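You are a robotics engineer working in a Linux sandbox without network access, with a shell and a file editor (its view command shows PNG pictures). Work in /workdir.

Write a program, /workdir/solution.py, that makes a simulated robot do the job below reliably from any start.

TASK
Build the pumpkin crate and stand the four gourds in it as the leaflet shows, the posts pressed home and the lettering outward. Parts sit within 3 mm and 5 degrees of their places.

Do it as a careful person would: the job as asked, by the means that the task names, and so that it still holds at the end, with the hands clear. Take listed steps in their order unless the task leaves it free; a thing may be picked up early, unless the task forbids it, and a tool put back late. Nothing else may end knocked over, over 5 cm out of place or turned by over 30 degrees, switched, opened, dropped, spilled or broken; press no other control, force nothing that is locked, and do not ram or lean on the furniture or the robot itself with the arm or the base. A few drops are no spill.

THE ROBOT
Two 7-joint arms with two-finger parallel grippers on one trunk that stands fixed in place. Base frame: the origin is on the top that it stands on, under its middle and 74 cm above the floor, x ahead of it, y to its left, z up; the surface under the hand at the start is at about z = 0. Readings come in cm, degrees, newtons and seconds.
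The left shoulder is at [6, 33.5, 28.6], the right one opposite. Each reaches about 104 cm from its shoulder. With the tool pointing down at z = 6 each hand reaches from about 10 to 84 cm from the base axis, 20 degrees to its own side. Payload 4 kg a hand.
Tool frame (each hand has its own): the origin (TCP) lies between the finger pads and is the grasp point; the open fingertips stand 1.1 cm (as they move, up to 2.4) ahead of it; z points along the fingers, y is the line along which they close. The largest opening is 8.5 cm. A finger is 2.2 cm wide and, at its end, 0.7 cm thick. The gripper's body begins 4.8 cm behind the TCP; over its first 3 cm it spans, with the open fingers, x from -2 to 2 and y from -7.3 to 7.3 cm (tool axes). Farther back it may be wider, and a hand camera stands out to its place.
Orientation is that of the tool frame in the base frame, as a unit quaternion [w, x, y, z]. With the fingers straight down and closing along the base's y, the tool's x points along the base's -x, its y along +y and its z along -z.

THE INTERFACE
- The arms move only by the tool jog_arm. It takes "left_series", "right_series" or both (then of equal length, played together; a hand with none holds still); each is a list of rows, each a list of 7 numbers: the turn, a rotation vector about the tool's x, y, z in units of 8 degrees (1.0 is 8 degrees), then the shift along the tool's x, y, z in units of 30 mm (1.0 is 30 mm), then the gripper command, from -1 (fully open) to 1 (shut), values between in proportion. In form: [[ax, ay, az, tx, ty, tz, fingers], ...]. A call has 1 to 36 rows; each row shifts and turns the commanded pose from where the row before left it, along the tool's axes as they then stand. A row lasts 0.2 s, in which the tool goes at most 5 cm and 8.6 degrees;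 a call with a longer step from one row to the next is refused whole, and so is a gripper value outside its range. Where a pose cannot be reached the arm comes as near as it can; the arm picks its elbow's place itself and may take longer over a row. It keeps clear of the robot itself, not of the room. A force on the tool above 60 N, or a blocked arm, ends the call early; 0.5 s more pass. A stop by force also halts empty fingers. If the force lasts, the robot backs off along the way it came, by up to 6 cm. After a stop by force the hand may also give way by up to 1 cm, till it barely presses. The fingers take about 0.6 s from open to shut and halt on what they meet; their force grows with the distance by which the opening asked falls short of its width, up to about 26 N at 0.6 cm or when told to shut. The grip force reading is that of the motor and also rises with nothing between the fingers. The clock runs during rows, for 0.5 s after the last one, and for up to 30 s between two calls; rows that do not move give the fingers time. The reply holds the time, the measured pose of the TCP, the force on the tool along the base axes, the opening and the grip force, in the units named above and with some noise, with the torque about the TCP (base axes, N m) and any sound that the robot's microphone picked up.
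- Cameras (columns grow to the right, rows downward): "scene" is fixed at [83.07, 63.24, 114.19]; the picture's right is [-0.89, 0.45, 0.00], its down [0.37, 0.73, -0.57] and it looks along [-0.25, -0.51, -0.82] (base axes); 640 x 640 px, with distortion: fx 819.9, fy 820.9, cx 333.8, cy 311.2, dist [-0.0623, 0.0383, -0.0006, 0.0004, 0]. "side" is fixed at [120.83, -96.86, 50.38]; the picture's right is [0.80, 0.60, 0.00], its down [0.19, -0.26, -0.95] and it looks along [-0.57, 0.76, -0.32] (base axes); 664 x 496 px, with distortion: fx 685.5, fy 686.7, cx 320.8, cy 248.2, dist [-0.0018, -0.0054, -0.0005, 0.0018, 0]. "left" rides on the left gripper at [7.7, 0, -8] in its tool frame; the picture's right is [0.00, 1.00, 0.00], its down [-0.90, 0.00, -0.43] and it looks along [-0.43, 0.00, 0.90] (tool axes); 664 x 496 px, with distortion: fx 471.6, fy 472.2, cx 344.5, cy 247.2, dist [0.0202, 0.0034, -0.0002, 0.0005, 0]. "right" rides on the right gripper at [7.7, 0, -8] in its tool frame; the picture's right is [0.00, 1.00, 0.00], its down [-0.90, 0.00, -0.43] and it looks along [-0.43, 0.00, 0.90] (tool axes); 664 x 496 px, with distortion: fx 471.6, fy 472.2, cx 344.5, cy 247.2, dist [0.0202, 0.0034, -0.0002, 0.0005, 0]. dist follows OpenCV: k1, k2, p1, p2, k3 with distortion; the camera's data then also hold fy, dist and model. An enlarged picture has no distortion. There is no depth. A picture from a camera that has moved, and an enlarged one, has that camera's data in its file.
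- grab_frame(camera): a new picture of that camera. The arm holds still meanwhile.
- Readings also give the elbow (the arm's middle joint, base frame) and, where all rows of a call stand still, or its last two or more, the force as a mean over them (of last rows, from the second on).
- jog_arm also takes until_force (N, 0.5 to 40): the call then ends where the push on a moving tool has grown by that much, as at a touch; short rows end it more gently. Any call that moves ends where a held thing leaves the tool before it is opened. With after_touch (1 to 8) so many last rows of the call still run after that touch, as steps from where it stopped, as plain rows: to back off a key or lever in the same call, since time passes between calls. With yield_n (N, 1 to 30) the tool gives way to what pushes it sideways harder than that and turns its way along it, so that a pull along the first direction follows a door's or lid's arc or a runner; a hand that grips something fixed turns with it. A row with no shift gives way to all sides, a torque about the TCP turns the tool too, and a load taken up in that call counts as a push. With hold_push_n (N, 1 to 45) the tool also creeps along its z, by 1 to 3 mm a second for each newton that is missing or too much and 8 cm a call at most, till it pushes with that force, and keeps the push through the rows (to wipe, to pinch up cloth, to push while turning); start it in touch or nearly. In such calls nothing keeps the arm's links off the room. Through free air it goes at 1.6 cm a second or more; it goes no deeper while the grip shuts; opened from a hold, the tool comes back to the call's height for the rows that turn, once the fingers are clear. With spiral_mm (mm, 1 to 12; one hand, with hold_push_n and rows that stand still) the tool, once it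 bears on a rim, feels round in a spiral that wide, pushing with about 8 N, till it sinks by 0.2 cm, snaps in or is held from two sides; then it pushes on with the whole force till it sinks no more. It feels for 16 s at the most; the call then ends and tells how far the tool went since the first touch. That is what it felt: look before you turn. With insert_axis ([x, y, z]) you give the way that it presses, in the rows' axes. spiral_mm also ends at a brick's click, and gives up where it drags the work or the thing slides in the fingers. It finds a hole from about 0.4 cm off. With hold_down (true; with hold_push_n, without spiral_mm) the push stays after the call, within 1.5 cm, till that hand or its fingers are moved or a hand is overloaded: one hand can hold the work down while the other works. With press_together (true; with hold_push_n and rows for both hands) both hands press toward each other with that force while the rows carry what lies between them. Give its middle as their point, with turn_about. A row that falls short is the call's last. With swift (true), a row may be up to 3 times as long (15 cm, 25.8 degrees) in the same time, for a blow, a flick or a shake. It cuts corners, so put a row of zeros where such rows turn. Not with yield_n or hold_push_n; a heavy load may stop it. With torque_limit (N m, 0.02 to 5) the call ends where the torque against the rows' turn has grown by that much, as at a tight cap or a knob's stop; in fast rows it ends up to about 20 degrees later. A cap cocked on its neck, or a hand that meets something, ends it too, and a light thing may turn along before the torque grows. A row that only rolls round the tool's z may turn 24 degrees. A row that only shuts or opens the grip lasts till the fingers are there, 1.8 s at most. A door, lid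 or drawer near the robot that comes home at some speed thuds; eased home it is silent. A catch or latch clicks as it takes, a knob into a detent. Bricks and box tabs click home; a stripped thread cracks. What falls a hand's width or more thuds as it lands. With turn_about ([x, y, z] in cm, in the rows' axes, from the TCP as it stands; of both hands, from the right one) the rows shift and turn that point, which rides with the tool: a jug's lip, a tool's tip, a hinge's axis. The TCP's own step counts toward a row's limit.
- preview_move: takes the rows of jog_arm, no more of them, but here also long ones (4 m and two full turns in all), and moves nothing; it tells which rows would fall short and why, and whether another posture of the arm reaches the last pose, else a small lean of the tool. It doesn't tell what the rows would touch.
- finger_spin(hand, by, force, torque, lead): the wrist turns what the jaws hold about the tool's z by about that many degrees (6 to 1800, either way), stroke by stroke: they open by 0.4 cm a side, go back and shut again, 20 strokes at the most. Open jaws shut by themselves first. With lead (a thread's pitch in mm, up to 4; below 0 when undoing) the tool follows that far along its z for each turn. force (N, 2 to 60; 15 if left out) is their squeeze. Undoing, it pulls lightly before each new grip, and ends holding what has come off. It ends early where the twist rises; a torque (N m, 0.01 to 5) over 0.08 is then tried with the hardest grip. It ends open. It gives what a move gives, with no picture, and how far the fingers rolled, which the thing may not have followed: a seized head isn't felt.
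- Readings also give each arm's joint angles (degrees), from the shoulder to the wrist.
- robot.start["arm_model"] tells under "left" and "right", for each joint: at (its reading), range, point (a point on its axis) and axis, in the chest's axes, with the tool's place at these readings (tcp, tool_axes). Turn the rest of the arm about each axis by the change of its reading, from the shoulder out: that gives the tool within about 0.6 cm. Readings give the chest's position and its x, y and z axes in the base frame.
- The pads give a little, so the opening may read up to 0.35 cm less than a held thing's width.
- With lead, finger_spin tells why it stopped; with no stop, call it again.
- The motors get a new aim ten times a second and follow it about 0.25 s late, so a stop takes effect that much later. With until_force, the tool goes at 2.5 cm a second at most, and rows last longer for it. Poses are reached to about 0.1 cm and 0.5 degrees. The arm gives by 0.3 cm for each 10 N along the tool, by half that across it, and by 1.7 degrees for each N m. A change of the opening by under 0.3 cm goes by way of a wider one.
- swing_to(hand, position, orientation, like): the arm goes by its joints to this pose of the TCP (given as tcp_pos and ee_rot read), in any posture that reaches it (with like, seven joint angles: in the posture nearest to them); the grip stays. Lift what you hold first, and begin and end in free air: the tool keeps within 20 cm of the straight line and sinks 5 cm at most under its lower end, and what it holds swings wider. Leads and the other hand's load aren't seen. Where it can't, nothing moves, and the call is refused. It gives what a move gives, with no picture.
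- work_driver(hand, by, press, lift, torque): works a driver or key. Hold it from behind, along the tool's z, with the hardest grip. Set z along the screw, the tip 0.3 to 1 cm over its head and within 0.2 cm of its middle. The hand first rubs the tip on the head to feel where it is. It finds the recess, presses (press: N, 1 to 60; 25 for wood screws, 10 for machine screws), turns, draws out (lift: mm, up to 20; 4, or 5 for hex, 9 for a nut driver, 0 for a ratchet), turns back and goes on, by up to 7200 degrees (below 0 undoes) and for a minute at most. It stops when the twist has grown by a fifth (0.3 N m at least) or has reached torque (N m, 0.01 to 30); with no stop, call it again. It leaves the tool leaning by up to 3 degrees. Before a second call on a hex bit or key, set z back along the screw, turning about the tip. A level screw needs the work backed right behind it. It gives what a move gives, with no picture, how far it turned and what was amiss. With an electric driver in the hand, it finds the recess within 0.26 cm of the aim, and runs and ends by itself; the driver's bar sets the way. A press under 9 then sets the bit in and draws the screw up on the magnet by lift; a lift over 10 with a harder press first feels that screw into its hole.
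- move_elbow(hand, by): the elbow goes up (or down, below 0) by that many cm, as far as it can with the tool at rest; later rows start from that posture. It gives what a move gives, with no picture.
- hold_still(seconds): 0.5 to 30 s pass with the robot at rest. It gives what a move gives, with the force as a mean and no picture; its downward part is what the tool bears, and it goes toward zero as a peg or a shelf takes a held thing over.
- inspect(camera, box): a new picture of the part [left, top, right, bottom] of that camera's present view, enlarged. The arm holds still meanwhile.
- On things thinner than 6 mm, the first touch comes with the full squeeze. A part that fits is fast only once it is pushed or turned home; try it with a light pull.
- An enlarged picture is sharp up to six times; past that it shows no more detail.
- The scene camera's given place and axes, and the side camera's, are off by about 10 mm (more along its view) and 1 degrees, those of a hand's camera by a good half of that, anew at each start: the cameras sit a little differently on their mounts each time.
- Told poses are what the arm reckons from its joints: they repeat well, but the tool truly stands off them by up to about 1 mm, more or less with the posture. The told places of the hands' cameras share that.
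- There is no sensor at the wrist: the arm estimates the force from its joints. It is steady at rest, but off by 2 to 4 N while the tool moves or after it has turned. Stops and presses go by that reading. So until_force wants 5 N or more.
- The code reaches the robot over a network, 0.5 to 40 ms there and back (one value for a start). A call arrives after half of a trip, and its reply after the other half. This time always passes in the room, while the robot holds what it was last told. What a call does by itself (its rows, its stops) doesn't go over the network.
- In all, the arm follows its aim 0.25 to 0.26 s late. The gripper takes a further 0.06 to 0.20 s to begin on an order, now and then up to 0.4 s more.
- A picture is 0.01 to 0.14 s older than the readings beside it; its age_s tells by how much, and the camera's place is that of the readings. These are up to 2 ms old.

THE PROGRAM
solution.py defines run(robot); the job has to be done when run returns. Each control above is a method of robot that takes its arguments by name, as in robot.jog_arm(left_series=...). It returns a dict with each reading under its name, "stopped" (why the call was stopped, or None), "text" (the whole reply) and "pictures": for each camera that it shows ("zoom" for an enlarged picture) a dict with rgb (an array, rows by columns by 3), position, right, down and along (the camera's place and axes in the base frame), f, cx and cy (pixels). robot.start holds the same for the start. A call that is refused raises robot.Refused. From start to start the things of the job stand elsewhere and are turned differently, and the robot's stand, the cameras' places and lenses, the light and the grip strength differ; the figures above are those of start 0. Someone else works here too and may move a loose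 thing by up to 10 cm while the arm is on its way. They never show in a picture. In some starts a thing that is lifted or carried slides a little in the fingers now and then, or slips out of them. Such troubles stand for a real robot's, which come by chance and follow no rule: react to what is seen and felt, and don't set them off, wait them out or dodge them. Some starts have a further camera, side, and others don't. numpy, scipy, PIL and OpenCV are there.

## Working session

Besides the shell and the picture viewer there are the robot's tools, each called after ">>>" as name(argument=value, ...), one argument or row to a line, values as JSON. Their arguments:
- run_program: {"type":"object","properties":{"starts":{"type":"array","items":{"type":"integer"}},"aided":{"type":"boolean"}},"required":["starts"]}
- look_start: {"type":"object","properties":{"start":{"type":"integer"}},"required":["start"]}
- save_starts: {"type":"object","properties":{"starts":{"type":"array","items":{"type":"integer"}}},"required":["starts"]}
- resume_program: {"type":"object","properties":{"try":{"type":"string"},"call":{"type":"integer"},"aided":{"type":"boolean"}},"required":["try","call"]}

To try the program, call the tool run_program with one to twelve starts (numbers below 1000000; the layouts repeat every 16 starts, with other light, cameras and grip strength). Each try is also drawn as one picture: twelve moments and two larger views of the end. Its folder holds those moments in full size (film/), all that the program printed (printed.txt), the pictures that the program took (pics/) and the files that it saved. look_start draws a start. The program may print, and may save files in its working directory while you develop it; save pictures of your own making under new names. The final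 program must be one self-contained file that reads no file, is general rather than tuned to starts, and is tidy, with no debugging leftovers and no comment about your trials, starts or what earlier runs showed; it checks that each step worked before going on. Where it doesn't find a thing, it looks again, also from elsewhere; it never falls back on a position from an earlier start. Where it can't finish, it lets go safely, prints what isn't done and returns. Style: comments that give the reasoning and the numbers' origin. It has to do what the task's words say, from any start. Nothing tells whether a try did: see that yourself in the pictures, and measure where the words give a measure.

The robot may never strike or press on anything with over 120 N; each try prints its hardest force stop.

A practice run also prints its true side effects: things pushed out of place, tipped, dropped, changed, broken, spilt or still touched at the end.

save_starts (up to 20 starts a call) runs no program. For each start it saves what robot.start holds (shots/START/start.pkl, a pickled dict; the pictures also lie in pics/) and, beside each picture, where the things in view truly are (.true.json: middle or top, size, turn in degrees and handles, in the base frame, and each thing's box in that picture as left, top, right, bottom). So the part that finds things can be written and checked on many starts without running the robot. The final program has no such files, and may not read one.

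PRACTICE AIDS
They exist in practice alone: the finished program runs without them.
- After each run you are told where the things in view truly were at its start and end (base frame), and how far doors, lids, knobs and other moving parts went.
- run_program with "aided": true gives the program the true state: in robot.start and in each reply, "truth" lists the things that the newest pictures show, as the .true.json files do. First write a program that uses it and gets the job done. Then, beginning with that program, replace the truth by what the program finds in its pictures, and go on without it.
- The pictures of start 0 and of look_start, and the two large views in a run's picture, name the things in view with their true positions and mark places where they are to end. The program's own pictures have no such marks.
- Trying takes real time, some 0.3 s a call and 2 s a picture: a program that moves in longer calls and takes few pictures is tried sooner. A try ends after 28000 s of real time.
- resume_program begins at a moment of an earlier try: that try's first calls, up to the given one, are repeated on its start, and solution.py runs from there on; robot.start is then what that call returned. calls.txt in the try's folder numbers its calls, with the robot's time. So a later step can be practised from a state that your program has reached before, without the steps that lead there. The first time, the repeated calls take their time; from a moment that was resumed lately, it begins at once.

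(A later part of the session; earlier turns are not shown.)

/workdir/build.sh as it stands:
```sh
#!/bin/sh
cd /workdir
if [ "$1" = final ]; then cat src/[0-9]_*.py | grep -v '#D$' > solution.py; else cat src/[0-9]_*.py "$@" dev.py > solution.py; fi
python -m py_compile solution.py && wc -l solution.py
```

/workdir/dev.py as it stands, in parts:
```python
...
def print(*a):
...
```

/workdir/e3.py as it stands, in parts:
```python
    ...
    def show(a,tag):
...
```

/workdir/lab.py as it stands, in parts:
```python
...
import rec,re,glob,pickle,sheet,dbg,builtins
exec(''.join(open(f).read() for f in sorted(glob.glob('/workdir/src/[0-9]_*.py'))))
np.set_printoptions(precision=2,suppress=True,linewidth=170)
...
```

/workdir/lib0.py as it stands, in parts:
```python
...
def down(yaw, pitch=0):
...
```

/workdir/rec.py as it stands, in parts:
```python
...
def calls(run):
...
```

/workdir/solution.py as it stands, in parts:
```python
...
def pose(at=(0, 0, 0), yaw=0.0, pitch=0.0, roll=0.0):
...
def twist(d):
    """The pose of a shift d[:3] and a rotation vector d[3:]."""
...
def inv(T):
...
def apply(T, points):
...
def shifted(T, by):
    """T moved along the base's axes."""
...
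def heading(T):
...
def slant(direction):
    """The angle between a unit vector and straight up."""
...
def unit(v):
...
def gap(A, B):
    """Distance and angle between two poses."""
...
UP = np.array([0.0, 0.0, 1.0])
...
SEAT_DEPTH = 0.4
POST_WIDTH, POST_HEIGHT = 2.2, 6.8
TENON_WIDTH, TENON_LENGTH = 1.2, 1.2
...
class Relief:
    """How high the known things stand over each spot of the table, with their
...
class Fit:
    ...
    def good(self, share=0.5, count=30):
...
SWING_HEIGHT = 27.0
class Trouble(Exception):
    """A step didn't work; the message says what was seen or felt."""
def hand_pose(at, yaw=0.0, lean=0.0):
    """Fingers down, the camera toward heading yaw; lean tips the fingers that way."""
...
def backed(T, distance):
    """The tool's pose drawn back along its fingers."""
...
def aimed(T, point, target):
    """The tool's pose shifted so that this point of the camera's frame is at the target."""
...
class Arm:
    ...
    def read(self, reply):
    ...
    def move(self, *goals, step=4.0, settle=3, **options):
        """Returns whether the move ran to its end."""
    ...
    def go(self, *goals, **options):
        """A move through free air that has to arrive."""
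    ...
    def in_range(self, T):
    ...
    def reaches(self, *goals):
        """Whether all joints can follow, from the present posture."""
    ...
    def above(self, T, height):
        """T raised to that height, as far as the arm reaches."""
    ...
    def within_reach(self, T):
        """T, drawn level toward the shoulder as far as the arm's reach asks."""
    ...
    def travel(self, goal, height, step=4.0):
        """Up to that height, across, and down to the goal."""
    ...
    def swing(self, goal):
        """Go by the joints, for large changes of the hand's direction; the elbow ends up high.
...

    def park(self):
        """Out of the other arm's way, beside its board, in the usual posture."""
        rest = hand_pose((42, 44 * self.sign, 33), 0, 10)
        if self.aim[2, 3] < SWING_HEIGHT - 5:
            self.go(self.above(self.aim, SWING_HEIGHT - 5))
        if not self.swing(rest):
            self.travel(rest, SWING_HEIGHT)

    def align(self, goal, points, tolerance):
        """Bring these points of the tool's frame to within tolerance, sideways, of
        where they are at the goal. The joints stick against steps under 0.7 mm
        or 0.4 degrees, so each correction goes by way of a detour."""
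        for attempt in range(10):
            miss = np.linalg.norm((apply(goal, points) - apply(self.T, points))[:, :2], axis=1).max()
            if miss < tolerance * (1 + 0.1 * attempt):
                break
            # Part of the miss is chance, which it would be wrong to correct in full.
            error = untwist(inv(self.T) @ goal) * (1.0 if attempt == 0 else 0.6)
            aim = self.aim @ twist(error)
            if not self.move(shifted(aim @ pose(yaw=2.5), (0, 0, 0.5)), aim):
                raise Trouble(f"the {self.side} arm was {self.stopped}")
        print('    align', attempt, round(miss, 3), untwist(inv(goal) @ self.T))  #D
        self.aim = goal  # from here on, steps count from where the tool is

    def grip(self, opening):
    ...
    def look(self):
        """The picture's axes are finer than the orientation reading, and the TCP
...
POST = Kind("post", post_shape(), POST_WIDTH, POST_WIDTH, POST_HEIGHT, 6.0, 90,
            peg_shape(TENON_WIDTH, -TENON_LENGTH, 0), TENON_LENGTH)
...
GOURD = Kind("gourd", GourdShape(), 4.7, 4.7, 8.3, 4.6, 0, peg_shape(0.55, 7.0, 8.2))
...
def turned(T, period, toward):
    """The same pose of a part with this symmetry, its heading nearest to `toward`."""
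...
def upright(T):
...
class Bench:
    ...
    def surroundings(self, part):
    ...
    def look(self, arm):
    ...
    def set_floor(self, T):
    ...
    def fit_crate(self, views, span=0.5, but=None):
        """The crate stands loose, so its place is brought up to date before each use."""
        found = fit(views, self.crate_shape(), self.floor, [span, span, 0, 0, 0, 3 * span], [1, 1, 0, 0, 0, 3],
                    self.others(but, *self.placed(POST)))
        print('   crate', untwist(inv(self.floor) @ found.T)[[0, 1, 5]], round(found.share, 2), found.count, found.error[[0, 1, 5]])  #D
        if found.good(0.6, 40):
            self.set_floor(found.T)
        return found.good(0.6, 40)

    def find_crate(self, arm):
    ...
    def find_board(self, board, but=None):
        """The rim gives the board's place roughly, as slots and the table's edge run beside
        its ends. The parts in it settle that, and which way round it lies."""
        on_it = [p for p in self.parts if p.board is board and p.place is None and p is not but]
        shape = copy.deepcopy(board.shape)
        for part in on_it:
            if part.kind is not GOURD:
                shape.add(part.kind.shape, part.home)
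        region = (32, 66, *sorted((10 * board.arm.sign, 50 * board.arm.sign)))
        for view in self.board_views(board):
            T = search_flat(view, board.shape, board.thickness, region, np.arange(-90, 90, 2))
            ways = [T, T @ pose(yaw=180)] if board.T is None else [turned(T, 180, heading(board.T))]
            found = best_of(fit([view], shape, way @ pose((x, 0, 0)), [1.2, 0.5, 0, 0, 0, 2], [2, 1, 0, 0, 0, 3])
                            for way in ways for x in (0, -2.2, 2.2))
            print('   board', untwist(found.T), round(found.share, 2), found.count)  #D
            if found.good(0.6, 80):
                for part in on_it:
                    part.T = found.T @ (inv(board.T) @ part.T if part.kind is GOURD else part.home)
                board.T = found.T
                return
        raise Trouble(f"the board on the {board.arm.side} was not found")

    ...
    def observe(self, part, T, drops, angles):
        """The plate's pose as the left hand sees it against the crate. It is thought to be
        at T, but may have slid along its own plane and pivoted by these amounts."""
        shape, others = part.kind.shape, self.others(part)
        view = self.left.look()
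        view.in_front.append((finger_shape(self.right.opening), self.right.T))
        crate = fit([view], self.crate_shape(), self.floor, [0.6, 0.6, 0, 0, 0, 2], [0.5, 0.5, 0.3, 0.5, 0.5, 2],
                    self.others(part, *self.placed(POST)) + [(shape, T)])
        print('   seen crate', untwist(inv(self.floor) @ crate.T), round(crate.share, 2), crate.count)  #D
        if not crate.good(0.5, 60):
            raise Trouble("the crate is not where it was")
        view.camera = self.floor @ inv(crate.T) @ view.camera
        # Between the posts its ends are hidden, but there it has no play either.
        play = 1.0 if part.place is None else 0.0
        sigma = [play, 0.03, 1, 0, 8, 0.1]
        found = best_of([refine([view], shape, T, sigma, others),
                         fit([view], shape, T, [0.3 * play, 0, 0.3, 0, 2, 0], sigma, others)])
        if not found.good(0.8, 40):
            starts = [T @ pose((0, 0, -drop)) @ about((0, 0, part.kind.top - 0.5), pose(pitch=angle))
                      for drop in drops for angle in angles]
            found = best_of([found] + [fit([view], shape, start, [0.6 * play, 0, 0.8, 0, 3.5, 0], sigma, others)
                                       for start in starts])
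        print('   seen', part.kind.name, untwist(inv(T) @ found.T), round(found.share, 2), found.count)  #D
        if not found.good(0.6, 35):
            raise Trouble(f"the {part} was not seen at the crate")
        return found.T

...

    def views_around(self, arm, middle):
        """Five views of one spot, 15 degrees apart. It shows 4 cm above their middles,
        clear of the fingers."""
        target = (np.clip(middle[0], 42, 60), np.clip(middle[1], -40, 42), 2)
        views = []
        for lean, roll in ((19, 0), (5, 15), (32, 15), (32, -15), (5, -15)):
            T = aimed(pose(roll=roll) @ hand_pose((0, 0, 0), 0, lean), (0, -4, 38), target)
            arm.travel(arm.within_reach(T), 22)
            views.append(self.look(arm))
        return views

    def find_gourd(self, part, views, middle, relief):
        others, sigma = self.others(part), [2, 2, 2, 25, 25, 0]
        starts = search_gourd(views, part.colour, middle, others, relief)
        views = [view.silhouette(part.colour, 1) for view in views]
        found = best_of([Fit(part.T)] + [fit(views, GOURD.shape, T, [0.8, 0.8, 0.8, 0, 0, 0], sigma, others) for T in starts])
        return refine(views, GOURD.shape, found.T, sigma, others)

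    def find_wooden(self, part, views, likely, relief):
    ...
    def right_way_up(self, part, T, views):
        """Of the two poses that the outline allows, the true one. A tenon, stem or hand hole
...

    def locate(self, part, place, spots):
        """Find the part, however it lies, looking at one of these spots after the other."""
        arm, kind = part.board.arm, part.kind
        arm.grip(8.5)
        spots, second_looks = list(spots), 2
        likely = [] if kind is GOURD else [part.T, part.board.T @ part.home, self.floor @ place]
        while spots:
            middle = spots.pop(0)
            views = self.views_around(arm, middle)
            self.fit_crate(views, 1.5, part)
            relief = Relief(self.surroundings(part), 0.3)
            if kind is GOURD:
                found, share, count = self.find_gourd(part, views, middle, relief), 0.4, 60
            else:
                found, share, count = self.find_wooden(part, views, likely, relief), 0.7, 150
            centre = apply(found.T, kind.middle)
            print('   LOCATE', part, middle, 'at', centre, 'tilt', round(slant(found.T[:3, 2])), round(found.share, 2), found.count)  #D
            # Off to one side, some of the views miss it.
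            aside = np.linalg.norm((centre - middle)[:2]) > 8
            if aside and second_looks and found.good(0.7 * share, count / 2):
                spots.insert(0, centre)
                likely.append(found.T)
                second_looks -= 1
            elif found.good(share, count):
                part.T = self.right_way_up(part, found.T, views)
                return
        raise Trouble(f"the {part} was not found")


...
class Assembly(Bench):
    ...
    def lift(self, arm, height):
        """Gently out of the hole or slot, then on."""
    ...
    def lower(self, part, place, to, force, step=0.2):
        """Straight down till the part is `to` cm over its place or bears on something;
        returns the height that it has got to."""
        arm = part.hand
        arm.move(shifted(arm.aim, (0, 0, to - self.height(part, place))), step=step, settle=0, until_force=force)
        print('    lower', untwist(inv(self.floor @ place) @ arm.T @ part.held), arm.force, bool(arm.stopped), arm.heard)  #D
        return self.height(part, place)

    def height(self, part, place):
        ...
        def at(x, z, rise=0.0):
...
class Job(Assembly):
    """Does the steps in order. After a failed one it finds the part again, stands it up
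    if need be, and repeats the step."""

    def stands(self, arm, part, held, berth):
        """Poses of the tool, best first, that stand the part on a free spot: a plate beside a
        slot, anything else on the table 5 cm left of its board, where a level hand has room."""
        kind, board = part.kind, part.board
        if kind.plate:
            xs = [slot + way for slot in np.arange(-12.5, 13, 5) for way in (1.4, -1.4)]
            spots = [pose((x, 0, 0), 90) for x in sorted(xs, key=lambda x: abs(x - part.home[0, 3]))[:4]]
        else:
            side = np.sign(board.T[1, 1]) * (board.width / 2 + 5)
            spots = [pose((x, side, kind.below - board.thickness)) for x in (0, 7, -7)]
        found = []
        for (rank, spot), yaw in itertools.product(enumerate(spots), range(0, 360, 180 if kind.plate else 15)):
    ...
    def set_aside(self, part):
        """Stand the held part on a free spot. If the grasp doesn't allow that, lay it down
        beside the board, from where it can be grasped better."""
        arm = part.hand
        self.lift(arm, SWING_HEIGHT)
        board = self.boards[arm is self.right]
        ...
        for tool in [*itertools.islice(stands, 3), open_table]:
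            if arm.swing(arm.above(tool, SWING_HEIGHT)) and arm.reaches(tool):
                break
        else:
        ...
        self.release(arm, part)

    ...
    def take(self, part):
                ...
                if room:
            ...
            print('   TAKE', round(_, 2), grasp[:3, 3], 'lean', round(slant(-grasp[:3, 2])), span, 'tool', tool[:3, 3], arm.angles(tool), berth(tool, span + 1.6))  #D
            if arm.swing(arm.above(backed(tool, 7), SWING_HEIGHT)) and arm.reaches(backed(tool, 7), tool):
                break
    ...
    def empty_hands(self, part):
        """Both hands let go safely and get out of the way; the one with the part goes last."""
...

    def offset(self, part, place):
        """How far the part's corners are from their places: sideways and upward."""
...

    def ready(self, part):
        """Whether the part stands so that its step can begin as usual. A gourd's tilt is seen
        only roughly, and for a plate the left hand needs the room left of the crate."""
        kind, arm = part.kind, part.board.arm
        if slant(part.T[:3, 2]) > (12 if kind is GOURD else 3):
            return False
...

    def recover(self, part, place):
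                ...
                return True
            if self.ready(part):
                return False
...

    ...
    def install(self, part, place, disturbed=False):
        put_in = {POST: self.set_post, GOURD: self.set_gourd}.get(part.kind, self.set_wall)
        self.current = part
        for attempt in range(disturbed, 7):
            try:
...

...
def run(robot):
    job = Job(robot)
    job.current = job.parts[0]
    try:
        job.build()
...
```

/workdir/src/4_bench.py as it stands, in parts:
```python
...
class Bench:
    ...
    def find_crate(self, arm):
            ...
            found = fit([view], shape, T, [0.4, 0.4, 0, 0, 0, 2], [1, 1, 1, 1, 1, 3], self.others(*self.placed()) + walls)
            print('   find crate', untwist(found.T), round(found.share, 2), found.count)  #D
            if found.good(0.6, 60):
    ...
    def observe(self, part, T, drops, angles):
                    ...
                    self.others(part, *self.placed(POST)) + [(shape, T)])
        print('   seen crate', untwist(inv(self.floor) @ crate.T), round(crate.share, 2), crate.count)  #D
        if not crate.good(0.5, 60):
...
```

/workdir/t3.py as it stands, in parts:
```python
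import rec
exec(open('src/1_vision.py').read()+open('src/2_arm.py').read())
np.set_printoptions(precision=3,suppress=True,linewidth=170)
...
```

View /workdir/v/t.png

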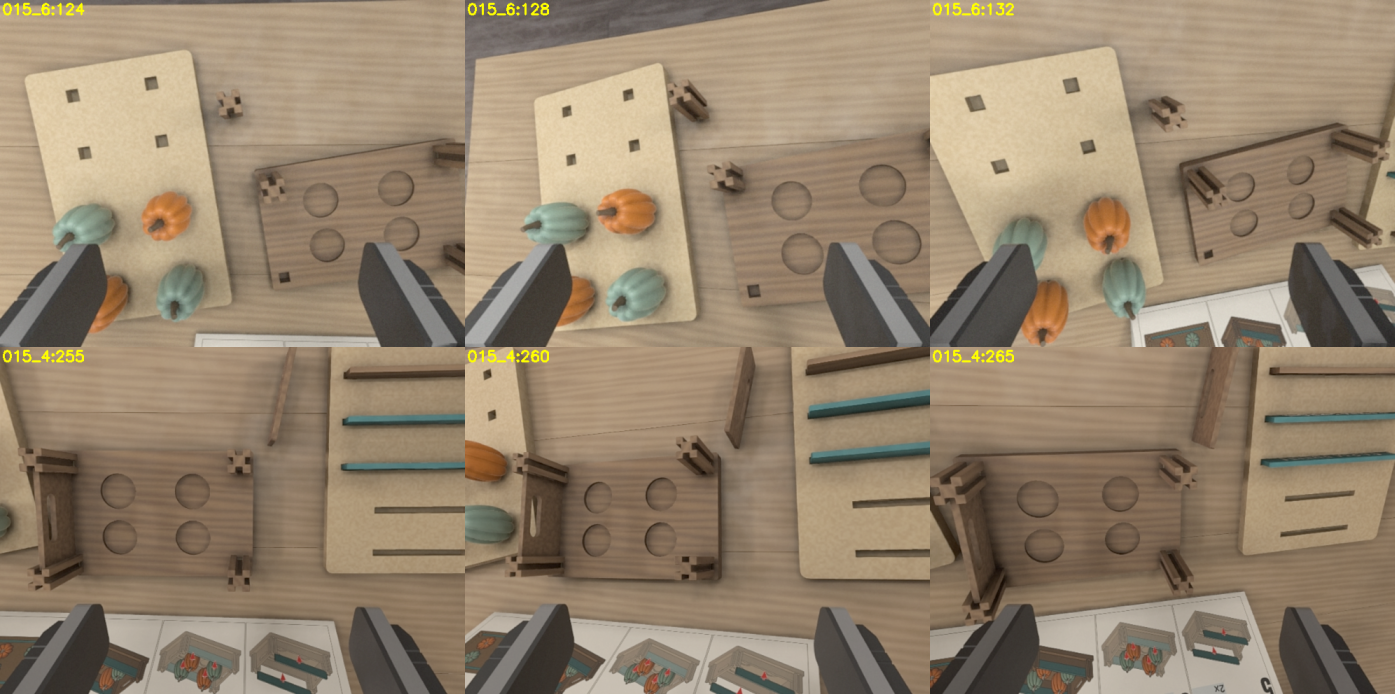

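```bash
cd /workdir && python jn.py 015_5 left 699 712 | cut -c1-330; python - <<'E'
import rec,numpy as np
for run in ('014_start1','014_start2','011_start0','011_start4','011_start7','011_start9'):
    try: C=rec.calls('runs/'+run)
    except Exception as e: print(run,e);continue
    for s in ('left','right'):
        J=np.array([r[s+'_joint angles']+[n] for n,_,_,r in C if isinstance(r,dict) and s+'_joint angles' in r])
        print(run,s,J.min(0)[:7],J.max(0)[:7],'j2<8 at',sorted(set(J[(J[:,1]<8)&(np.r_[1,np.abs(np.diff(J[:,0]))]>1),7].astype(int).tolist())))
E
python jn.py 014_1 left 1 30 | cut -c1-150
```

```text
702 jog_a 4 [52.95, 5.03, 24.26] [175.3, -56.4, 97.2, 72.0, 55.6, 92.9, -67.3] [40.68, 34.61, 52.39]  | 
703 jog_a 7 [53.08, 5.17, 25.77] [175.4, -56.7, 94.3, 70.2, 56.9, 95.9, -67.7] [40.79, 34.6, 52.19]  | time_s: 1446.4
704 jog_a 5 [52.88, 5.15, 26.32] [175.4, -56.5, 93.6, 69.9, 56.9, 96.6, -67.8] [40.7, 34.61, 52.3]  | 
705 jog_a 4 [52.88, 5.15, 26.31] [175.4, -56.5, 93.6, 69.9, 56.9, 96.6, -67.8] [40.7, 34.61, 52.3]  | time_s: 1449.1
706 jog_a 4 [53.02, 5.23, 26.52] [175.4, -55.7, 95.0, 69.5, 55.8, 96.1, -67.0] [40.4, 34.5, 52.79]  | time_s: 1449.8
707 swing_to REFUSED it found no way there; nothing moved
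708 swing_to REFUSED it found no way there; nothing moved
709 swing_to REFUSED it found no way there; nothing moved
710 swing_to REFUSED it found no way there; nothing moved
014_start1 left [ -63.1    3.6  -83.4   47.6  -16.8   27.3 -130.9] [ 37.9  58.5 -14.9 124.6  47.8  88.8 145.3] j2<8 at [1, 19, 418]
014_start1 right [ -64.5    3.5  -85.4   28.7  -25.6   22.6 -148.2] [ 66.8  62.6  48.4 127.6  48.5  95.7 142.5] j2<8 at [2, 36, 328]
014_start2 left [ -64.5    3.7  -86.    38.7  -11.9   23.7 -137.7] [ 42.3  59.8 -16.1 131.2  48.3 105.7 138.2] j2<8 at [1, 19, 424]
014_start2 right [-173.7  -53.7 -172.8   54.   -51.    25.1 -128.6] [ 14.3  49.4 -31.8 137.2  46.8  88.  151.5] j2<8 at [2, 36, 117, 118, 120, 123, 124, 127, 128, 129, 135, 140, 147, 150, 152, 153, 156, 160, 161, 162, 163, 168, 174, 178, 181, 184, 185, 187, 188, 191, 192, 196, 197, 198, 199, 204, 207, 208, 211, 218, 221, 223, 224, 227, 228, 231, 232, 233, 234, 235, 240, 243, 244, 245, 246, 250, 253, 256, 258, 259, 261, 262, 263, 265, 268, 269, 270, 273, 274, 275, 276, 277, 278, 279, 284, 287, 293, 300, 305, 308, 309, 312, 313, 314, 315, 316, 321, 324, 325, 326, 333, 336]
011_start0 [Errno 2] No such file or directory: 'runs/011_start0/calls.pkl'
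011_start4 [Errno 2] No such file or directory: 'runs/011_start4/calls.pkl'
011_start7 left [ -48.6    0.4  -49.6   55.   -36.3   28.2 -122.4] [ 40.4  54.7   3.5 122.4  35.4  82.3 148.2] j2<8 at [1, 3, 15, 17, 432]
011_start7 right [-174.6  -61.9 -171.2   32.   -54.    32.3 -156.9] [ 22.8  49.8 -20.4 126.2  41.5  93.1 153.3] j2<8 at [2, 18, 30, 32, 119, 120, 122, 125, 126, 129, 130, 132, 134, 137, 145, 149, 155, 156, 158, 161, 162, 165, 166, 168, 170, 173, 178, 182, 185, 188, 189, 191, 192, 195, 196, 199, 202, 203, 205, 219, 222, 225, 227, 228, 231, 232, 235, 236, 238, 239, 241, 260, 265, 267, 268, 269, 272, 273, 276, 277, 278, 281, 282, 284, 285, 286, 287, 289, 292, 295, 296, 305, 308, 310, 311, 314, 318, 319, 321, 322, 324, 327, 342, 344, 345]
011_start9 left [ -63.7    0.5  -54.3   36.2  -17.1   28.7 -136.5] [ 42.7  61.7   5.9 122.1  40.6 101.3  21.6] j2<8 at [1, 3, 15, 17, 431]
011_start9 right [-173.9  -63.8 -174.4   28.7  -53.7   28.6 -127.6] [ 21.   49.3 -19.9 127.9  40.2  95.6 150. ] j2<8 at [2, 18, 30, 32, 114, 115, 117, 120, 121, 124, 125, 127, 130, 133, 138, 148, 149, 151, 154, 155, 158, 159, 161, 163, 166, 171, 178, 181, 182, 184, 185, 189, 190, 193, 194, 196, 197, 199, 202, 210, 217, 220, 221, 223, 224, 227, 228, 231, 232, 234, 235, 237, 240, 248, 252, 258, 259, 261, 262, 264, 265, 266, 267, 269, 270, 273, 274, 275, 278, 279, 281, 282, 283, 284, 286, 289, 297, 300, 301, 302, 304, 307, 309, 310, 313, 314, 317, 318, 320, 322, 325, 335, 344]
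1 swing 0 [41.98, 43.97, 33.0] [-46.3, 3.6, -27.9, 100.0, -1.6, 67.1, 19.3] [7.21, 35.12, 70.61]  | 
3 jog_a 13 [48.13, 14.04, 35.07] [-10.6, 10.3, -51.2, 96.4, 27.3, 59.6, -49.6] [12.8, 35.11, 70.1]  | 
5 jog_a 17 [46.91, 3.64, 20.03] [16.9, 35.3, -31.2, 83.0, 18.7, 67.0, -130.9] [29.19, 26.59, 63.1]  | 
7 jog_a 14 [50.21, 5.75, 22.05] [4.4, 42.3, -52.2, 76.9, 33.1, 76.5, -57.1] [33.91, 31.6, 60.09]  | 
9 jog_a 6 [50.27, -6.32, 22.04] [22.3, 50.4, -48.2, 58.2, 35.2, 84.4, -62.2] [35.99, 21.5, 55.78]  | 
11 jog_a 6 [47.2, -0.29, 14.07] [13.2, 48.2, -48.6, 81.8, 37.4, 67.0, -67.4] [36.38, 26.59, 57.02]  | 
13 jog_a 14 [46.96, -4.16, 20.14] [13.2, 53.6, -66.6, 71.0, 47.8, 83.5, 5.8] [38.8, 26.29, 54.02]  | 
15 jog_a 19 [50.07, 29.06, 35.02] [-63.1, 13.4, -83.4, 100.9, 25.0, 55.6, -27.8] [9.09, 41.59, 69.71]  | 
17 jog_a 6 [50.07, 29.06, 35.02] [-63.1, 13.4, -83.4, 100.9, 25.0, 55.6, -27.8] [9.12, 41.69, 69.7]  | 
19 swing 0 [42.01, 44.01, 33.0] [-49.2, 4.0, -31.3, 99.6, -0.8, 67.4, 18.1] [7.19, 35.42, 70.59]  | 
```

```bash
cd /workdir && python jn.py 014_2 right 112 129 | cut -c1-150; python jn.py 011_9 right 110 118 | cut -c1-150; python - <<'E'
import rec,numpy as np,glob
for run in sorted(glob.glob('runs/011_start*')+glob.glob('runs/014_start*')):
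    C=rec.calls(run);o=[]
    for s in ('left','right'):
        J=np.array([r[s+'_joint angles']+[n] for n,_,_,r in C if isinstance(r,dict) and s+'_joint angles' in r])
        o.append((s,J[:,0].min(),J[:,0].max(),J[np.abs(J[:,0])>90][:1,7]))
    print(run,o)
E
```

```text
116 jog_a 1 [41.99, -43.97, 32.99] [-49.6, 4.0, -31.8, 99.7, -0.9, 67.4, 18.3] [7.22, -35.4, 70.58]  | 
117 jog_a 19 [30.18, -28.1, 22.45] [-83.1, -32.2, -89.1, 119.7, -8.4, 63.6, -91.6] [2.1, -10.31, 63.8]  | 
118 move_ 0 [30.16, -28.1, 22.45] [-102.3, -12.5, -126.9, 120.0, 14.0, 63.7, -122.1] [6.49, -23.3, 69.59]  | 
120 jog_a 9 [46.12, -28.21, 22.5] [-127.5, -30.6, -132.3, 96.4, 2.7, 65.8, -99.9] [18.01, -14.69, 64.58]  | 
123 jog_a 9 [38.08, -31.01, 14.49] [-149.8, -19.1, -141.4, 122.2, -17.0, 43.9, -70.9] [17.4, -24.4, 68.21]  | 
124 jog_a 23 [38.07, -31.05, 4.91] [-153.5, -33.9, -143.2, 128.5, -41.8, 29.9, -47.2] [26.52, -20.89, 63.3]  | 
126 jog_a 1 [38.08, -31.05, 4.92] [-153.5, -33.9, -143.2, 128.5, -41.8, 29.9, -47.2] [26.52, -20.89, 63.3]  | 
127 jog_a 7 [38.07, -31.06, 6.88] [-150.2, -31.5, -139.1, 127.5, -38.1, 33.5, -50.4] [24.61, -20.49, 64.2]  | 
128 jog_a 8 [38.1, -31.09, 15.12] [-139.1, -21.9, -126.9, 121.3, -23.7, 47.6, -63.5] [17.18, -21.2, 67.39]  | 
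129 jog_a 10 [38.1, -17.44, 15.09] [-120.9, -25.4, -130.6, 115.5, -25.0, 50.1, -86.1] [14.09, -16.29, 66.41]  | 
113 jog_a 1 [41.99, -44.04, 33.05] [-67.9, 5.7, -52.1, 99.4, 1.9, 67.1, 15.5] [6.71, -36.69, 70.48]  | 
114 jog_a 18 [35.26, -24.26, 22.53] [-93.3, -43.6, -91.2, 108.4, -19.4, 72.1, -85.4] [6.51, -3.49, 58.59]  | 
115 move_ 0 [35.24, -24.29, 22.51] [-118.3, -19.3, -142.2, 109.1, 11.3, 67.7, -123.3] [11.3, -19.62, 68.21]  | 
117 jog_a 8 [51.24, -25.32, 22.58] [-137.6, -35.3, -145.2, 83.4, 5.2, 73.1, -107.1] [23.0, -15.21, 62.69]  | 
runs/011_start10 [('left', np.float64(-47.6), np.float64(42.9), array([], dtype=float64)), ('right', np.float64(-49.5), np.float64(67.6), array([], dtype=float64))]
runs/011_start11 [('left', np.float64(-37.8), np.float64(120.0), array([0.])), ('right', np.float64(-48.3), np.float64(56.5), array([], dtype=float64))]
runs/011_start12 [('left', np.float64(-45.2), np.float64(45.1), array([], dtype=float64)), ('right', np.float64(-134.4), np.float64(20.4), array([119.]))]
runs/011_start13 [('left', np.float64(-71.4), np.float64(37.2), array([], dtype=float64)), ('right', np.float64(-173.5), np.float64(27.8), array([117.]))]
runs/011_start14 [('left', np.float64(-74.5), np.float64(38.4), array([], dtype=float64)), ('right', np.float64(-53.4), np.float64(71.0), array([], dtype=float64))]
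runs/011_start15 [('left', np.float64(-54.0), np.float64(40.6), array([], dtype=float64)), ('right', np.float64(-53.9), np.float64(61.3), array([], dtype=float64))]
runs/011_start18 [('left', np.float64(-45.6), np.float64(41.0), array([], dtype=float64)), ('right', np.float64(-174.4), np.float64(21.8), array([115.]))]
runs/011_start20 [('left', np.float64(-108.3), np.float64(26.3), array([75.])), ('right', np.float64(-57.8), np.float64(33.9), array([], dtype=float64))]
runs/011_start3 [('left', np.float64(-68.1), np.float64(46.3), array([], dtype=float64)), ('right', np.float64(-66.4), np.float64(68.0), array([], dtype=float64))]
runs/011_start6 [('left', np.float64(-56.3), np.float64(44.6), array([], dtype=float64)), ('right', np.float64(-175.3), np.float64(25.8), array([121.]))]
runs/011_start7 [('left', np.float64(-48.6), np.float64(40.4), array([], dtype=float64)), ('right', np.float64(-174.6), np.float64(22.8), array([119.]))]
runs/011_start9 [('left', np.float64(-63.7), np.float64(42.7), array([], dtype=float64)), ('right', np.float64(-173.9), np.float64(21.0), array([114.]))]
runs/014_start0 [('left', np.float64(-63.5), np.float64(36.5), array([], dtype=float64)), ('right', np.float64(-75.0), np.float64(67.0), array([], dtype=float64))]
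runs/014_start1 [('left', np.float64(-63.1), np.float64(37.9), array([], dtype=float64)), ('right', np.float64(-64.5), np.float64(66.8), array([], dtype=float64))]
runs/014_start2 [('left', np.float64(-64.5), np.float64(42.3), array([], dtype=float64)), ('right', np.float64(-173.7), np.float64(14.3), array([118.]))]
runs/014_start3 [('left', np.float64(-64.5), np.float64(35.2), array([], dtype=float64)), ('right', np.float64(-175.4), np.float64(49.6), array([292.]))]
```

```bash
cd /workdir && cat > margins.py <<'E'
# margins.py glob... : share/count of each kind of check, by the log line that follows it
import sys,re,glob,collections,numpy as np
S=collections.defaultdict(list)
for pat in sys.argv[1:]:
  for f in sorted(glob.glob(f'runs/{pat}/log.txt')):
    L=[l.rstrip() for l in open(f) if 'swing' not in l]
    for i,l in enumerate(L[:-1]):
        m=re.match(r'\[(\d+)\]\s+(seen crate|seen end panel|seen slat|fit post|fit gourd|fit slat|fit end panel|crate|board|find crate) \[.*?\] ([\d.]+) (\d+)',l)
        if m:
            nxt=re.sub(r'^\[\d+\]\s*','',L[i+1]).split()[0]
            if m[2] in('crate','seen crate','board','find crate'): nxt='LOC' if nxt in('TRUTH','LOCATE') else ''
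            S[m[2],nxt].append((float(m[3]),int(m[4]),f.split('/')[1].replace('start','')+':'+m[1]))
for k in sorted(S):
    v=S[k];print(k,len(v),'share',[(a,c) for a,b,c in sorted(v)[:3]],round(np.median([a for a,b,c in v]),2),'count',[(b,c) for a,b,c in sorted(v,key=lambda x:x[1])[:3]],np.median([b for a,b,c in v]))
E
python margins.py '011_*' '014_*' '015_*'
```

```text
('board', '') 76 share [(0.13, '015_7:434'), (0.14, '015_7:412'), (0.14, '015_7:274')] 0.92 count [(82, '015_7:434'), (84, '015_7:412'), (89, '015_7:274')] 191.5
('crate', '') 616 share [(0.1, '015_7:158'), (0.6, '015_4:219'), (0.64, '015_4:205')] 0.94 count [(20, '015_7:158'), (68, '011_6:73'), (76, '011_14:113')] 260.5
('crate', 'LOC') 72 share [(0.02, '015_7:362'), (0.02, '015_7:384'), (0.02, '015_7:404')] 0.9 count [(15, '015_7:109'), (23, '015_7:145'), (34, '015_5:120')] 1942.0
('find crate', '') 41 share [(0.95, '011_10:19'), (0.96, '014_1:21'), (0.96, '011_9:19')] 1.0 count [(168, '015_4:21'), (174, '014_2:4'), (175, '011_20:19')] 232.0
('fit end panel', 'TROUBLE') 1 share [(0.29, '011_12:122')] 0.29 count [(49, '011_12:122')] 49.0
('fit end panel', 'grip') 34 share [(0.45, '011_3:124'), (0.65, '011_18:122'), (0.68, '011_18:155')] 0.84 count [(17, '011_3:124'), (27, '011_3:158'), (28, '014_3:161')] 43.5
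('fit end panel', 'watch') 34 share [(0.69, '011_13:120'), (0.83, '011_6:157'), (0.83, '014_2:121')] 0.95 count [(116, '011_13:120'), (133, '011_6:124'), (134, '011_6:157')] 156.0
('fit gourd', 'Done') 9 share [(0.48, '011_7:431'), (0.55, '011_15:420'), (0.55, '011_9:430')] 0.6 count [(29, '011_7:431'), (33, '011_15:420'), (33, '011_9:430')] 36.0
('fit gourd', 'Done:') 4 share [(0.53, '014_1:416'), (0.58, '014_2:422'), (0.6, '014_0:663')] 0.59 count [(32, '014_1:416'), (35, '014_2:422'), (36, '014_0:663')] 35.5
('fit gourd', 'GOURD') 48 share [(0.6, '014_2:376'), (0.63, '011_7:370'), (0.65, '011_14:350')] 0.72 count [(32, '014_1:348'), (33, '014_0:594'), (34, '014_3:544')] 42.0
('fit gourd', 'Setback:') 1 share [(0.0, '015_5:639')] 0.0 count [(0, '015_5:639')] 0.0
('fit gourd', 'fit') 43 share [(0.57, '014_2:414'), (0.58, '011_18:379'), (0.58, '014_1:408')] 0.77 count [(31, '011_18:358'), (31, '011_6:363'), (31, '011_9:366')] 35.0
('fit gourd', 'grip') 54 share [(0.62, '011_18:342'), (0.67, '014_1:334'), (0.67, '015_5:608')] 0.8 count [(23, '011_18:342'), (24, '014_1:334'), (26, '011_7:415')] 32.0
('fit gourd', 'room') 19 share [(0.62, '014_0:576'), (0.65, '015_5:605'), (0.67, '014_1:351')] 0.7 count [(37, '014_0:576'), (39, '015_5:605'), (40, '014_1:351')] 42.0
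('fit post', 'DROPPED') 2 share [(0.86, '015_5:44'), (0.92, '015_6:107')] 0.89 count [(85, '015_5:44'), (88, '015_6:107')] 86.5
('fit post', 'POST') 70 share [(0.64, '015_6:56'), (0.76, '015_5:177'), (0.77, '014_3:55')] 0.97 count [(108, '014_1:57'), (108, '014_1:96'), (109, '014_3:55')] 137.0
('fit post', 'fit') 41 share [(0.73, '015_7:153'), (0.77, '011_13:53'), (0.77, '011_10:52')] 0.94 count [(40, '015_7:176'), (48, '015_7:153'), (51, '015_7:196')] 90.0
('fit post', 'gourd') 26 share [(0.73, '011_6:54'), (0.8, '011_7:54'), (0.82, '011_18:52')] 0.86 count [(113, '011_20:52'), (114, '011_18:52'), (114, '011_7:54')] 127.0
('fit post', 'grip') 81 share [(0.75, '015_4:117'), (0.84, '011_18:58'), (0.84, '011_18:98')] 0.97 count [(100, '015_7:174'), (101, '015_4:117'), (104, '015_7:151')] 132.0
('fit post', 'lifted') 46 share [(0.75, '011_10:102'), (0.82, '011_7:84'), (0.85, '011_13:81')] 0.96 count [(55, '011_13:81'), (56, '011_3:82'), (59, '011_12:102')] 94.0
('fit post', 'room') 35 share [(0.91, '015_5:160'), (0.93, '015_4:114'), (0.93, '015_7:148')] 0.98 count [(127, '015_4:114'), (129, '014_2:39'), (130, '015_7:148')] 138.0
('fit post', 'slid') 204 share [(0.74, '011_7:48'), (0.76, '015_7:183'), (0.76, '011_13:48')] 0.93 count [(48, '015_7:183'), (53, '015_7:158'), (53, '015_7:203')] 93.5
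('fit post', 'watch') 18 share [(0.77, '011_18:111'), (0.77, '015_4:188'), (0.78, '011_3:114')] 0.86 count [(107, '011_18:111'), (110, '015_4:188'), (111, '011_13:113')] 121.5
('fit slat', 'grip') 61 share [(0.67, '011_18:270'), (0.73, '011_9:191'), (0.79, '011_13:195')] 0.95 count [(28, '011_3:224'), (28, '014_3:195'), (28, '014_3:228')] 58.0
('fit slat', 'lettering') 35 share [(0.58, '011_13:264'), (0.83, '014_3:453'), (0.88, '011_13:309')] 0.97 count [(85, '011_13:264'), (128, '011_13:309'), (134, '011_10:249')] 142.0
('fit slat', 'watch') 39 share [(0.61, '011_13:191'), (0.65, '011_18:187'), (0.69, '011_13:227')] 0.89 count [(89, '011_13:191'), (98, '011_18:187'), (100, '011_13:227')] 128.0
('seen crate', '') 358 share [(0.84, '014_3:152'), (0.85, '011_3:149'), (0.86, '014_3:470')] 0.92 count [(388, '011_6:334'), (394, '011_3:317'), (394, '015_5:594')] 618.5
('seen end panel', 'Setback:') 1 share [(0.57, '015_7:264')] 0.57 count [(34, '015_7:264')] 34.0
('seen end panel', 'in') 96 share [(0.73, '011_7:136'), (0.8, '015_5:369'), (0.82, '011_13:178')] 0.94 count [(51, '015_5:369'), (55, '011_13:178'), (56, '011_6:145')] 82.0
('seen end panel', 'seated') 31 share [(0.69, '011_3:149'), (0.69, '011_7:153'), (0.72, '014_2:148')] 0.88 count [(41, '011_3:149'), (41, '011_7:153'), (43, '014_2:148')] 53.0
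('seen slat', 'in') 174 share [(0.73, '011_6:240'), (0.77, '015_5:507'), (0.79, '015_5:497')] 0.97 count [(58, '011_13:252'), (58, '015_5:507'), (59, '014_2:248')] 89.0
('seen slat', 'seated') 56 share [(0.72, '011_7:223'), (0.81, '011_7:261'), (0.88, '014_2:219')] 0.98 count [(84, '011_7:261'), (87, '011_7:223'), (92, '014_2:219')] 111.0
```

```bash
cd /workdir && sed -n '/^\[19[0-9]\]/,/^\[226\]/p' runs/015_start4/log.txt | cut -c1-160; grep -h ' crate \[' runs/015_start4/log.txt | grep -v seen | head -24 | cut -c1-80; python show.py 3 0.8 015_4:205,219,$(grep -m1 -o '^\[[0-9]*\] *seen crate' runs/015_start4/log.txt | tr -dc 0-9)
```

```text
[195]    fit end panel [-0.   -0.08  0.    0.    0.   -0.03] 0.88 151
[195]    watch -30 -40 [51.92 29.53 25.13]
[199]    fit end panel [-0.    0.05  0.    0.    0.    0.06] 0.91 32
[200]    grip 0.61 [-0.6  1.8  0.8]
[200]    off [ 0.01 -0.02  0.05  0.24 -0.08 -0.31]
[205]    crate [ 0.08 -0.05  0.35] 0.64 156 [0.01 0.01 0.06]
[207]    crate [-0.    0.01 -0.01] 0.69 342 [0.01 0.01 0.04]
[208]    seen crate [-0.04  0.08 -0.01 -0.1   0.06 -0.27] 0.95 688
[208]    seen end panel [-0.04  0.    0.02  0.    0.09  0.02] 0.88 79
[208]    in hand [-0.02  0.    0.01  0.    0.03  0.  ]
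[210]    crate [ 0.01 -0.03  0.04] 0.68 129 [0.01 0.01 0.06]
[211]    seen crate [-0.05  0.1  -0.02 -0.08  0.06 -0.3 ] 0.93 664
[211]    seen end panel [-0.02  0.   -0.02 -0.   -0.06  0.01] 0.89 81
[211]    in hand [-0.02  0.    0.    0.    0.01  0.  ]
[216]     align 5 0.03 [-0.03  0.02 -0.01  0.21  0.11  0.19]
[219]    crate [ 0.01  0.03 -0.01] 0.6 126 [0.01 0.01 0.06]
[220]    seen crate [-0.05  0.09 -0.02 -0.09  0.05 -0.22] 0.93 647
[220]    seen end panel [-0.02 -0.   -0.01 -0.   -0.13  0.  ] 0.88 59
[220]    in hand [-0.03  0.   -0.    0.   -0.04  0.  ]
[220]     seen ends [-0.47 -0.47] [1.1 0.  0. ]
[222]     lower [ 0.01 -0.01  0.9   0.    0.03 -0.06] [1.5 1.8 0.4] False 
[223]     lower [-0.02 -0.03 -0.05  0.    0.03 -0.06] [-3.2 -2.3  1.2] True 
[226]    seen crate [-0.04  0.08 -0.03 -0.09  0.07 -0.28] 0.91 623
[4]    find crate [38.86  4.71  1.39 -0.06  0.02 90.18] 0.97 232
[21]    find crate [38.67  5.12  2.1  -0.17  0.32 89.55] 0.99 168
[51]    crate [-0.06  0.03 -0.38] 1.0 212 [0.01 0.01 0.05]
[74]    crate [ 0.01  0.   -0.02] 0.99 1340 [0.   0.   0.03]
[111]    crate [0.07 0.09 0.11] 0.98 167 [0.02 0.03 0.15]
[124]    crate [-0.09 -0.12 -0.1 ] 1.0 210 [0.01 0.01 0.05]
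[126]    crate [0.   0.   0.01] 0.97 326 [0.01 0.01 0.04]
[144]    crate [-0.07  0.04 -0.11] 0.99 160 [0.01 0.01 0.06]
[146]    crate [ 0.02 -0.01  0.02] 0.94 240 [0.01 0.01 0.05]
[163]    crate [ 0.02  0.03 -0.05] 0.96 234 [0.01 0.01 0.04]
[165]    crate [ 0.   -0.    0.01] 0.95 339 [0.01 0.01 0.03]
[182]    crate [-0.03  0.06  0.11] 1.0 141 [0.01 0.01 0.07]
[184]    crate [ 0.   -0.01 -0.02] 0.96 216 [0.01 0.01 0.06]
[205]    crate [ 0.08 -0.05  0.35] 0.64 156 [0.01 0.01 0.06]
[207]    crate [-0.    0.01 -0.01] 0.69 342 [0.01 0.01 0.04]
[210]    crate [ 0.01 -0.03  0.04] 0.68 129 [0.01 0.01 0.06]
[219]    crate [ 0.01  0.03 -0.01] 0.6 126 [0.01 0.01 0.06]
[265]    crate [-0.01  0.03  0.01] 0.88 3476 [0.   0.   0.01]
[277]    crate [-0.07  0.04 -0.02] 0.84 1243 [0.01 0.01 0.03]
[288]    crate [-0.03  0.05 -0.1 ] 0.85 1521 [0.   0.01 0.04]
[298]    crate [-0.01  0.03  0.13] 0.83 1355 [0.01 0.01 0.04]
[308]    crate [ 0.08 -0.09 -0.04] 0.84 3034 [0.   0.   0.01]
[338]    crate [ 0.05 -0.04 -0.02] 0.86 3378 [0.   0.   0.01]
[350]    crate [0.02 0.02 0.03] 0.88 3438 [0.   0.   0.01]
```

View /workdir/v/t.png

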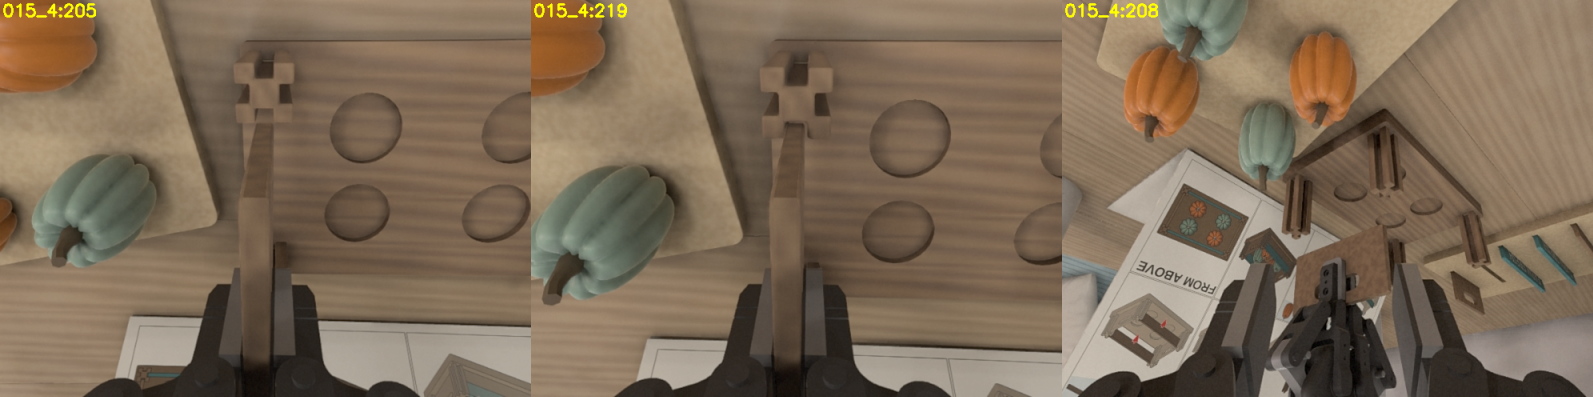

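```bash
cd /workdir && cat > ed.py <<'E'
def sub(f,a,b):
    f='/workdir/src/'+{1:'1_vision',2:'2_search',3:'3_arm',4:'4_bench',5:'5_job'}[f]+'.py'
    s=open(f).read(); assert s.count(a)==1,(f,a[:60],s.count(a)); open(f,'w').write(s.replace(a,b))
def between(f,a,b,new):
    f='/workdir/src/'+{1:'1_vision',2:'2_search',3:'3_arm',4:'4_bench',5:'5_job'}[f]+'.py'
    s=open(f).read(); assert s.count(a)==1,(a,s.count(a)); i=s.index(a); j=s.index(b,i); open(f,'w').write(s[:i]+new+s[j:])
E
python - <<'E'
from ed import *
# ---- arm
between(3,'    def park(self):','    def align(','''    def get_to(self, goal):
        """High through the air to a pose of any direction; returns whether there was a way."""
        if self.swing(goal):
            return True
        if not self.reaches(goal):
            return False
        self.travel(goal, goal[2, 3])
        return True

    def park(self):
        """Out of the other arm's way, in the usual posture. The shoulder can also point the
        upper arm with its first joint half a turn round, next to that joint's limit. From
        there the way back leads through a pose with the upper arm upright."""
        if self.aim[2, 3] < SWING_HEIGHT - 5:
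            self.move(self.above(self.aim, SWING_HEIGHT - 5))
        rest = hand_pose((52, 48 * self.sign, 32), 0, 10)
        if not self.swing(rest):
            self.get_to(hand_pose((42, 44 * self.sign, 33), 0, 10))
            if not self.get_to(rest):
                raise Trouble(f"the {self.side} arm found no way to its resting place")

''')
sub(3,'''        for attempt in range(10):
            miss =''','''        if gap(self.aim, goal)[0] > 0.3:
            self.go(goal, step=1)
        for attempt in range(10):
            miss =''')
# ---- bench
sub(4,'''        if found.good(0.6, 40):
            self.set_floor(found.T)
        return found.good(0.6, 40)
''','''        # In flat light a third of its edges fade; a wrong place explains under 0.4 of them.
        if found.good(0.45, 40):
            self.set_floor(found.T)
        return found.good(0.45, 40)
''')
sub(4,'''            ways = [T, T @ pose(yaw=180)] if board.T is None else [turned(T, 180, heading(board.T))]
''','''            ways = [T, T @ pose(yaw=180)] if board.T is None else [board.T, turned(T, 180, heading(board.T))]
''')
sub(4,'''        if not found.good(0.6, 35):
            raise Trouble(f"the {part} was not seen at the crate")
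''','''        # Standing on the floor, it has no lower edge to show.
        if not (found.good(0.6, 35) if play else found.good(0.35, 20)):
            raise Trouble(f"the {part} was not seen at the crate")
''')
between(4,'    def views_around(','    def find_gourd(self','''    def views_around(self, arm, middle):
        """A view of one spot from above and four from around that. The spot shows 4 cm
        above their middles, clear of the fingers."""
        target = np.array([np.clip(middle[0], 42, 62), np.clip(middle[1], -42, 42), 2])
        axis = unit(np.cross(target - arm.shoulder, UP))
        # For a far spot, all of them lean away from the shoulder, which brings the wrist nearer.
        for away in (0, 5, 10, 15):
            turns = [twist(np.r_[0, 0, 0, away * axis]) @ pose(roll=roll) @ hand_pose((0, 0, 0), 0, lean)
                     for lean, roll in ((19, 0), (3, 19), (35, 19), (35, -19), (3, -19))]
            tools = [aimed(turn, (0, -4, 38), target) for turn in turns]
            if all(arm.in_range(T) for T in tools):
                break
        views = [self.look(arm) for T in tools if arm.get_to(arm.within_reach(T))]
        if len(views) < 3:
            raise Trouble(f"the {arm.side} hand can't get over the spot")
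        return views

''')
between(4,'    def locate(self','            centre = apply(found.T','''    def locate(self, part, place, picked_at):
        """Find the part, however it lies. The search begins where it was last, and goes on
        over where it came from and all of the table that its hand can get at."""
        arm, kind = part.board.arm, part.kind
        last = apply(part.T, kind.middle)
        spots = [last, picked_at] + [np.array([x, y * arm.sign, 0]) for x in (42, 58) for y in (-12, 10, 32)]
        spots.sort(key=lambda spot: np.linalg.norm((spot - last)[:2]))
        likely = [] if kind is GOURD else [part.T, part.board.T @ part.home, self.floor @ place]
        second_looks = 2
        arm.grip(8.5)
        while spots:
            middle = spots.pop(0)
            spots = [spot for spot in spots if np.linalg.norm((spot - middle)[:2]) > 6]
            views = self.views_around(arm, middle)
            self.fit_crate(views, 1.5, part)
            relief = Relief(self.surroundings(part), 0.3)
            if kind is GOURD:
                found, share, count = self.find_gourd(part, views, middle, relief), 0.4, 60
            else:
                found, share, count = self.find_wooden(part, views, likely, relief), 0.7, 150
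''')
sub(4,'''            if aside and second_looks and found.good(0.7 * share, count / 2):''','''            if aside and second_looks and found.good(0.85 * share, count / 2):''')
sub(4,'''                part.T = self.right_way_up(part, found.T, views)
                return
''','''                part.T = self.right_way_up(part, found.T, views)
                return arm.park()
''')
# ---- job
sub(5,'''        arm = part.hand
        self.lift(arm, SWING_HEIGHT)
        board =''','''        arm = part.hand
        arm.move(shifted(arm.aim, (0, 0, 2)), step=0.5)
        arm.move(arm.above(arm.aim, SWING_HEIGHT), step=2)
        arm.aim = arm.T
        board =''')
sub(5,'''            if arm.swing(arm.above(tool, SWING_HEIGHT)) and arm.reaches(tool):''','''            if arm.get_to(arm.above(tool, SWING_HEIGHT)) and arm.reaches(tool):''')
sub(5,'''            if arm.swing(arm.above(backed(tool, 7), SWING_HEIGHT)) and''','''            if arm.get_to(arm.above(backed(tool, 7), SWING_HEIGHT)) and''')
between(5,'    def offset(self','    def ready(self','''    def has_entered(self, part, place):
        """Whether the part is in its grooves, socket or seat, if not yet all the way down."""
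        kind, T = part.kind, inv(self.floor @ place) @ part.T
        if kind.plate:
            # Its lean is seen badly there, but nowhere else can both ends be inside the posts.
            ends = apply(T, [[(x, 0, z) for z in np.linspace(0, kind.top, 7)] for x in (-kind.half, kind.half)])
            inside = np.hypot(np.abs(ends[..., 0]) - kind.half, ends[..., 1]) < 0.8
            return (inside & (ends[..., 2] < POST_HEIGHT - place[2, 3] - 0.5)).any(1).all()
        off = apply(T, kind.middle) - kind.middle
        lean, depth = (4, TENON_LENGTH - 0.15) if kind is POST else (15, SEAT_DEPTH - 0.15)
        return slant(T[:3, 2]) < lean and np.linalg.norm(off[:2]) < 0.4 and off[2] < depth

''')
between(5,'        kind, arm = part.kind, part.board.arm\n        picked_at, pressed','            if self.ready(part):','''        kind, picked_at, part.place = part.kind, part.T[:3, 3], None
        self.empty_hands(part)
        self.find_board(part.board, part)
        for _ in range(3):
            self.locate(part, place, picked_at)
            if self.has_entered(part, place):
                part.place, part.T = place, self.floor @ place
                return True
''')
sub(5,'''        self.current = part
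        for attempt''','''        self.current = part
        for attempt''')
sub(5,'''    if need be, and repeats the step."""
''','''    if need be, and repeats the step."""

    def __init__(self, robot):
        super().__init__(robot)
        self.current = self.parts[0]
''')
sub(5,'''    job.current = job.parts[0]
''','')
E
./build.sh drop.py && grep -n "T\[:3, 3\], None" solution.py
```

```text
2187 solution.py
2024:        kind, picked_at, part.place = part.kind, part.T[:3, 3], None
```

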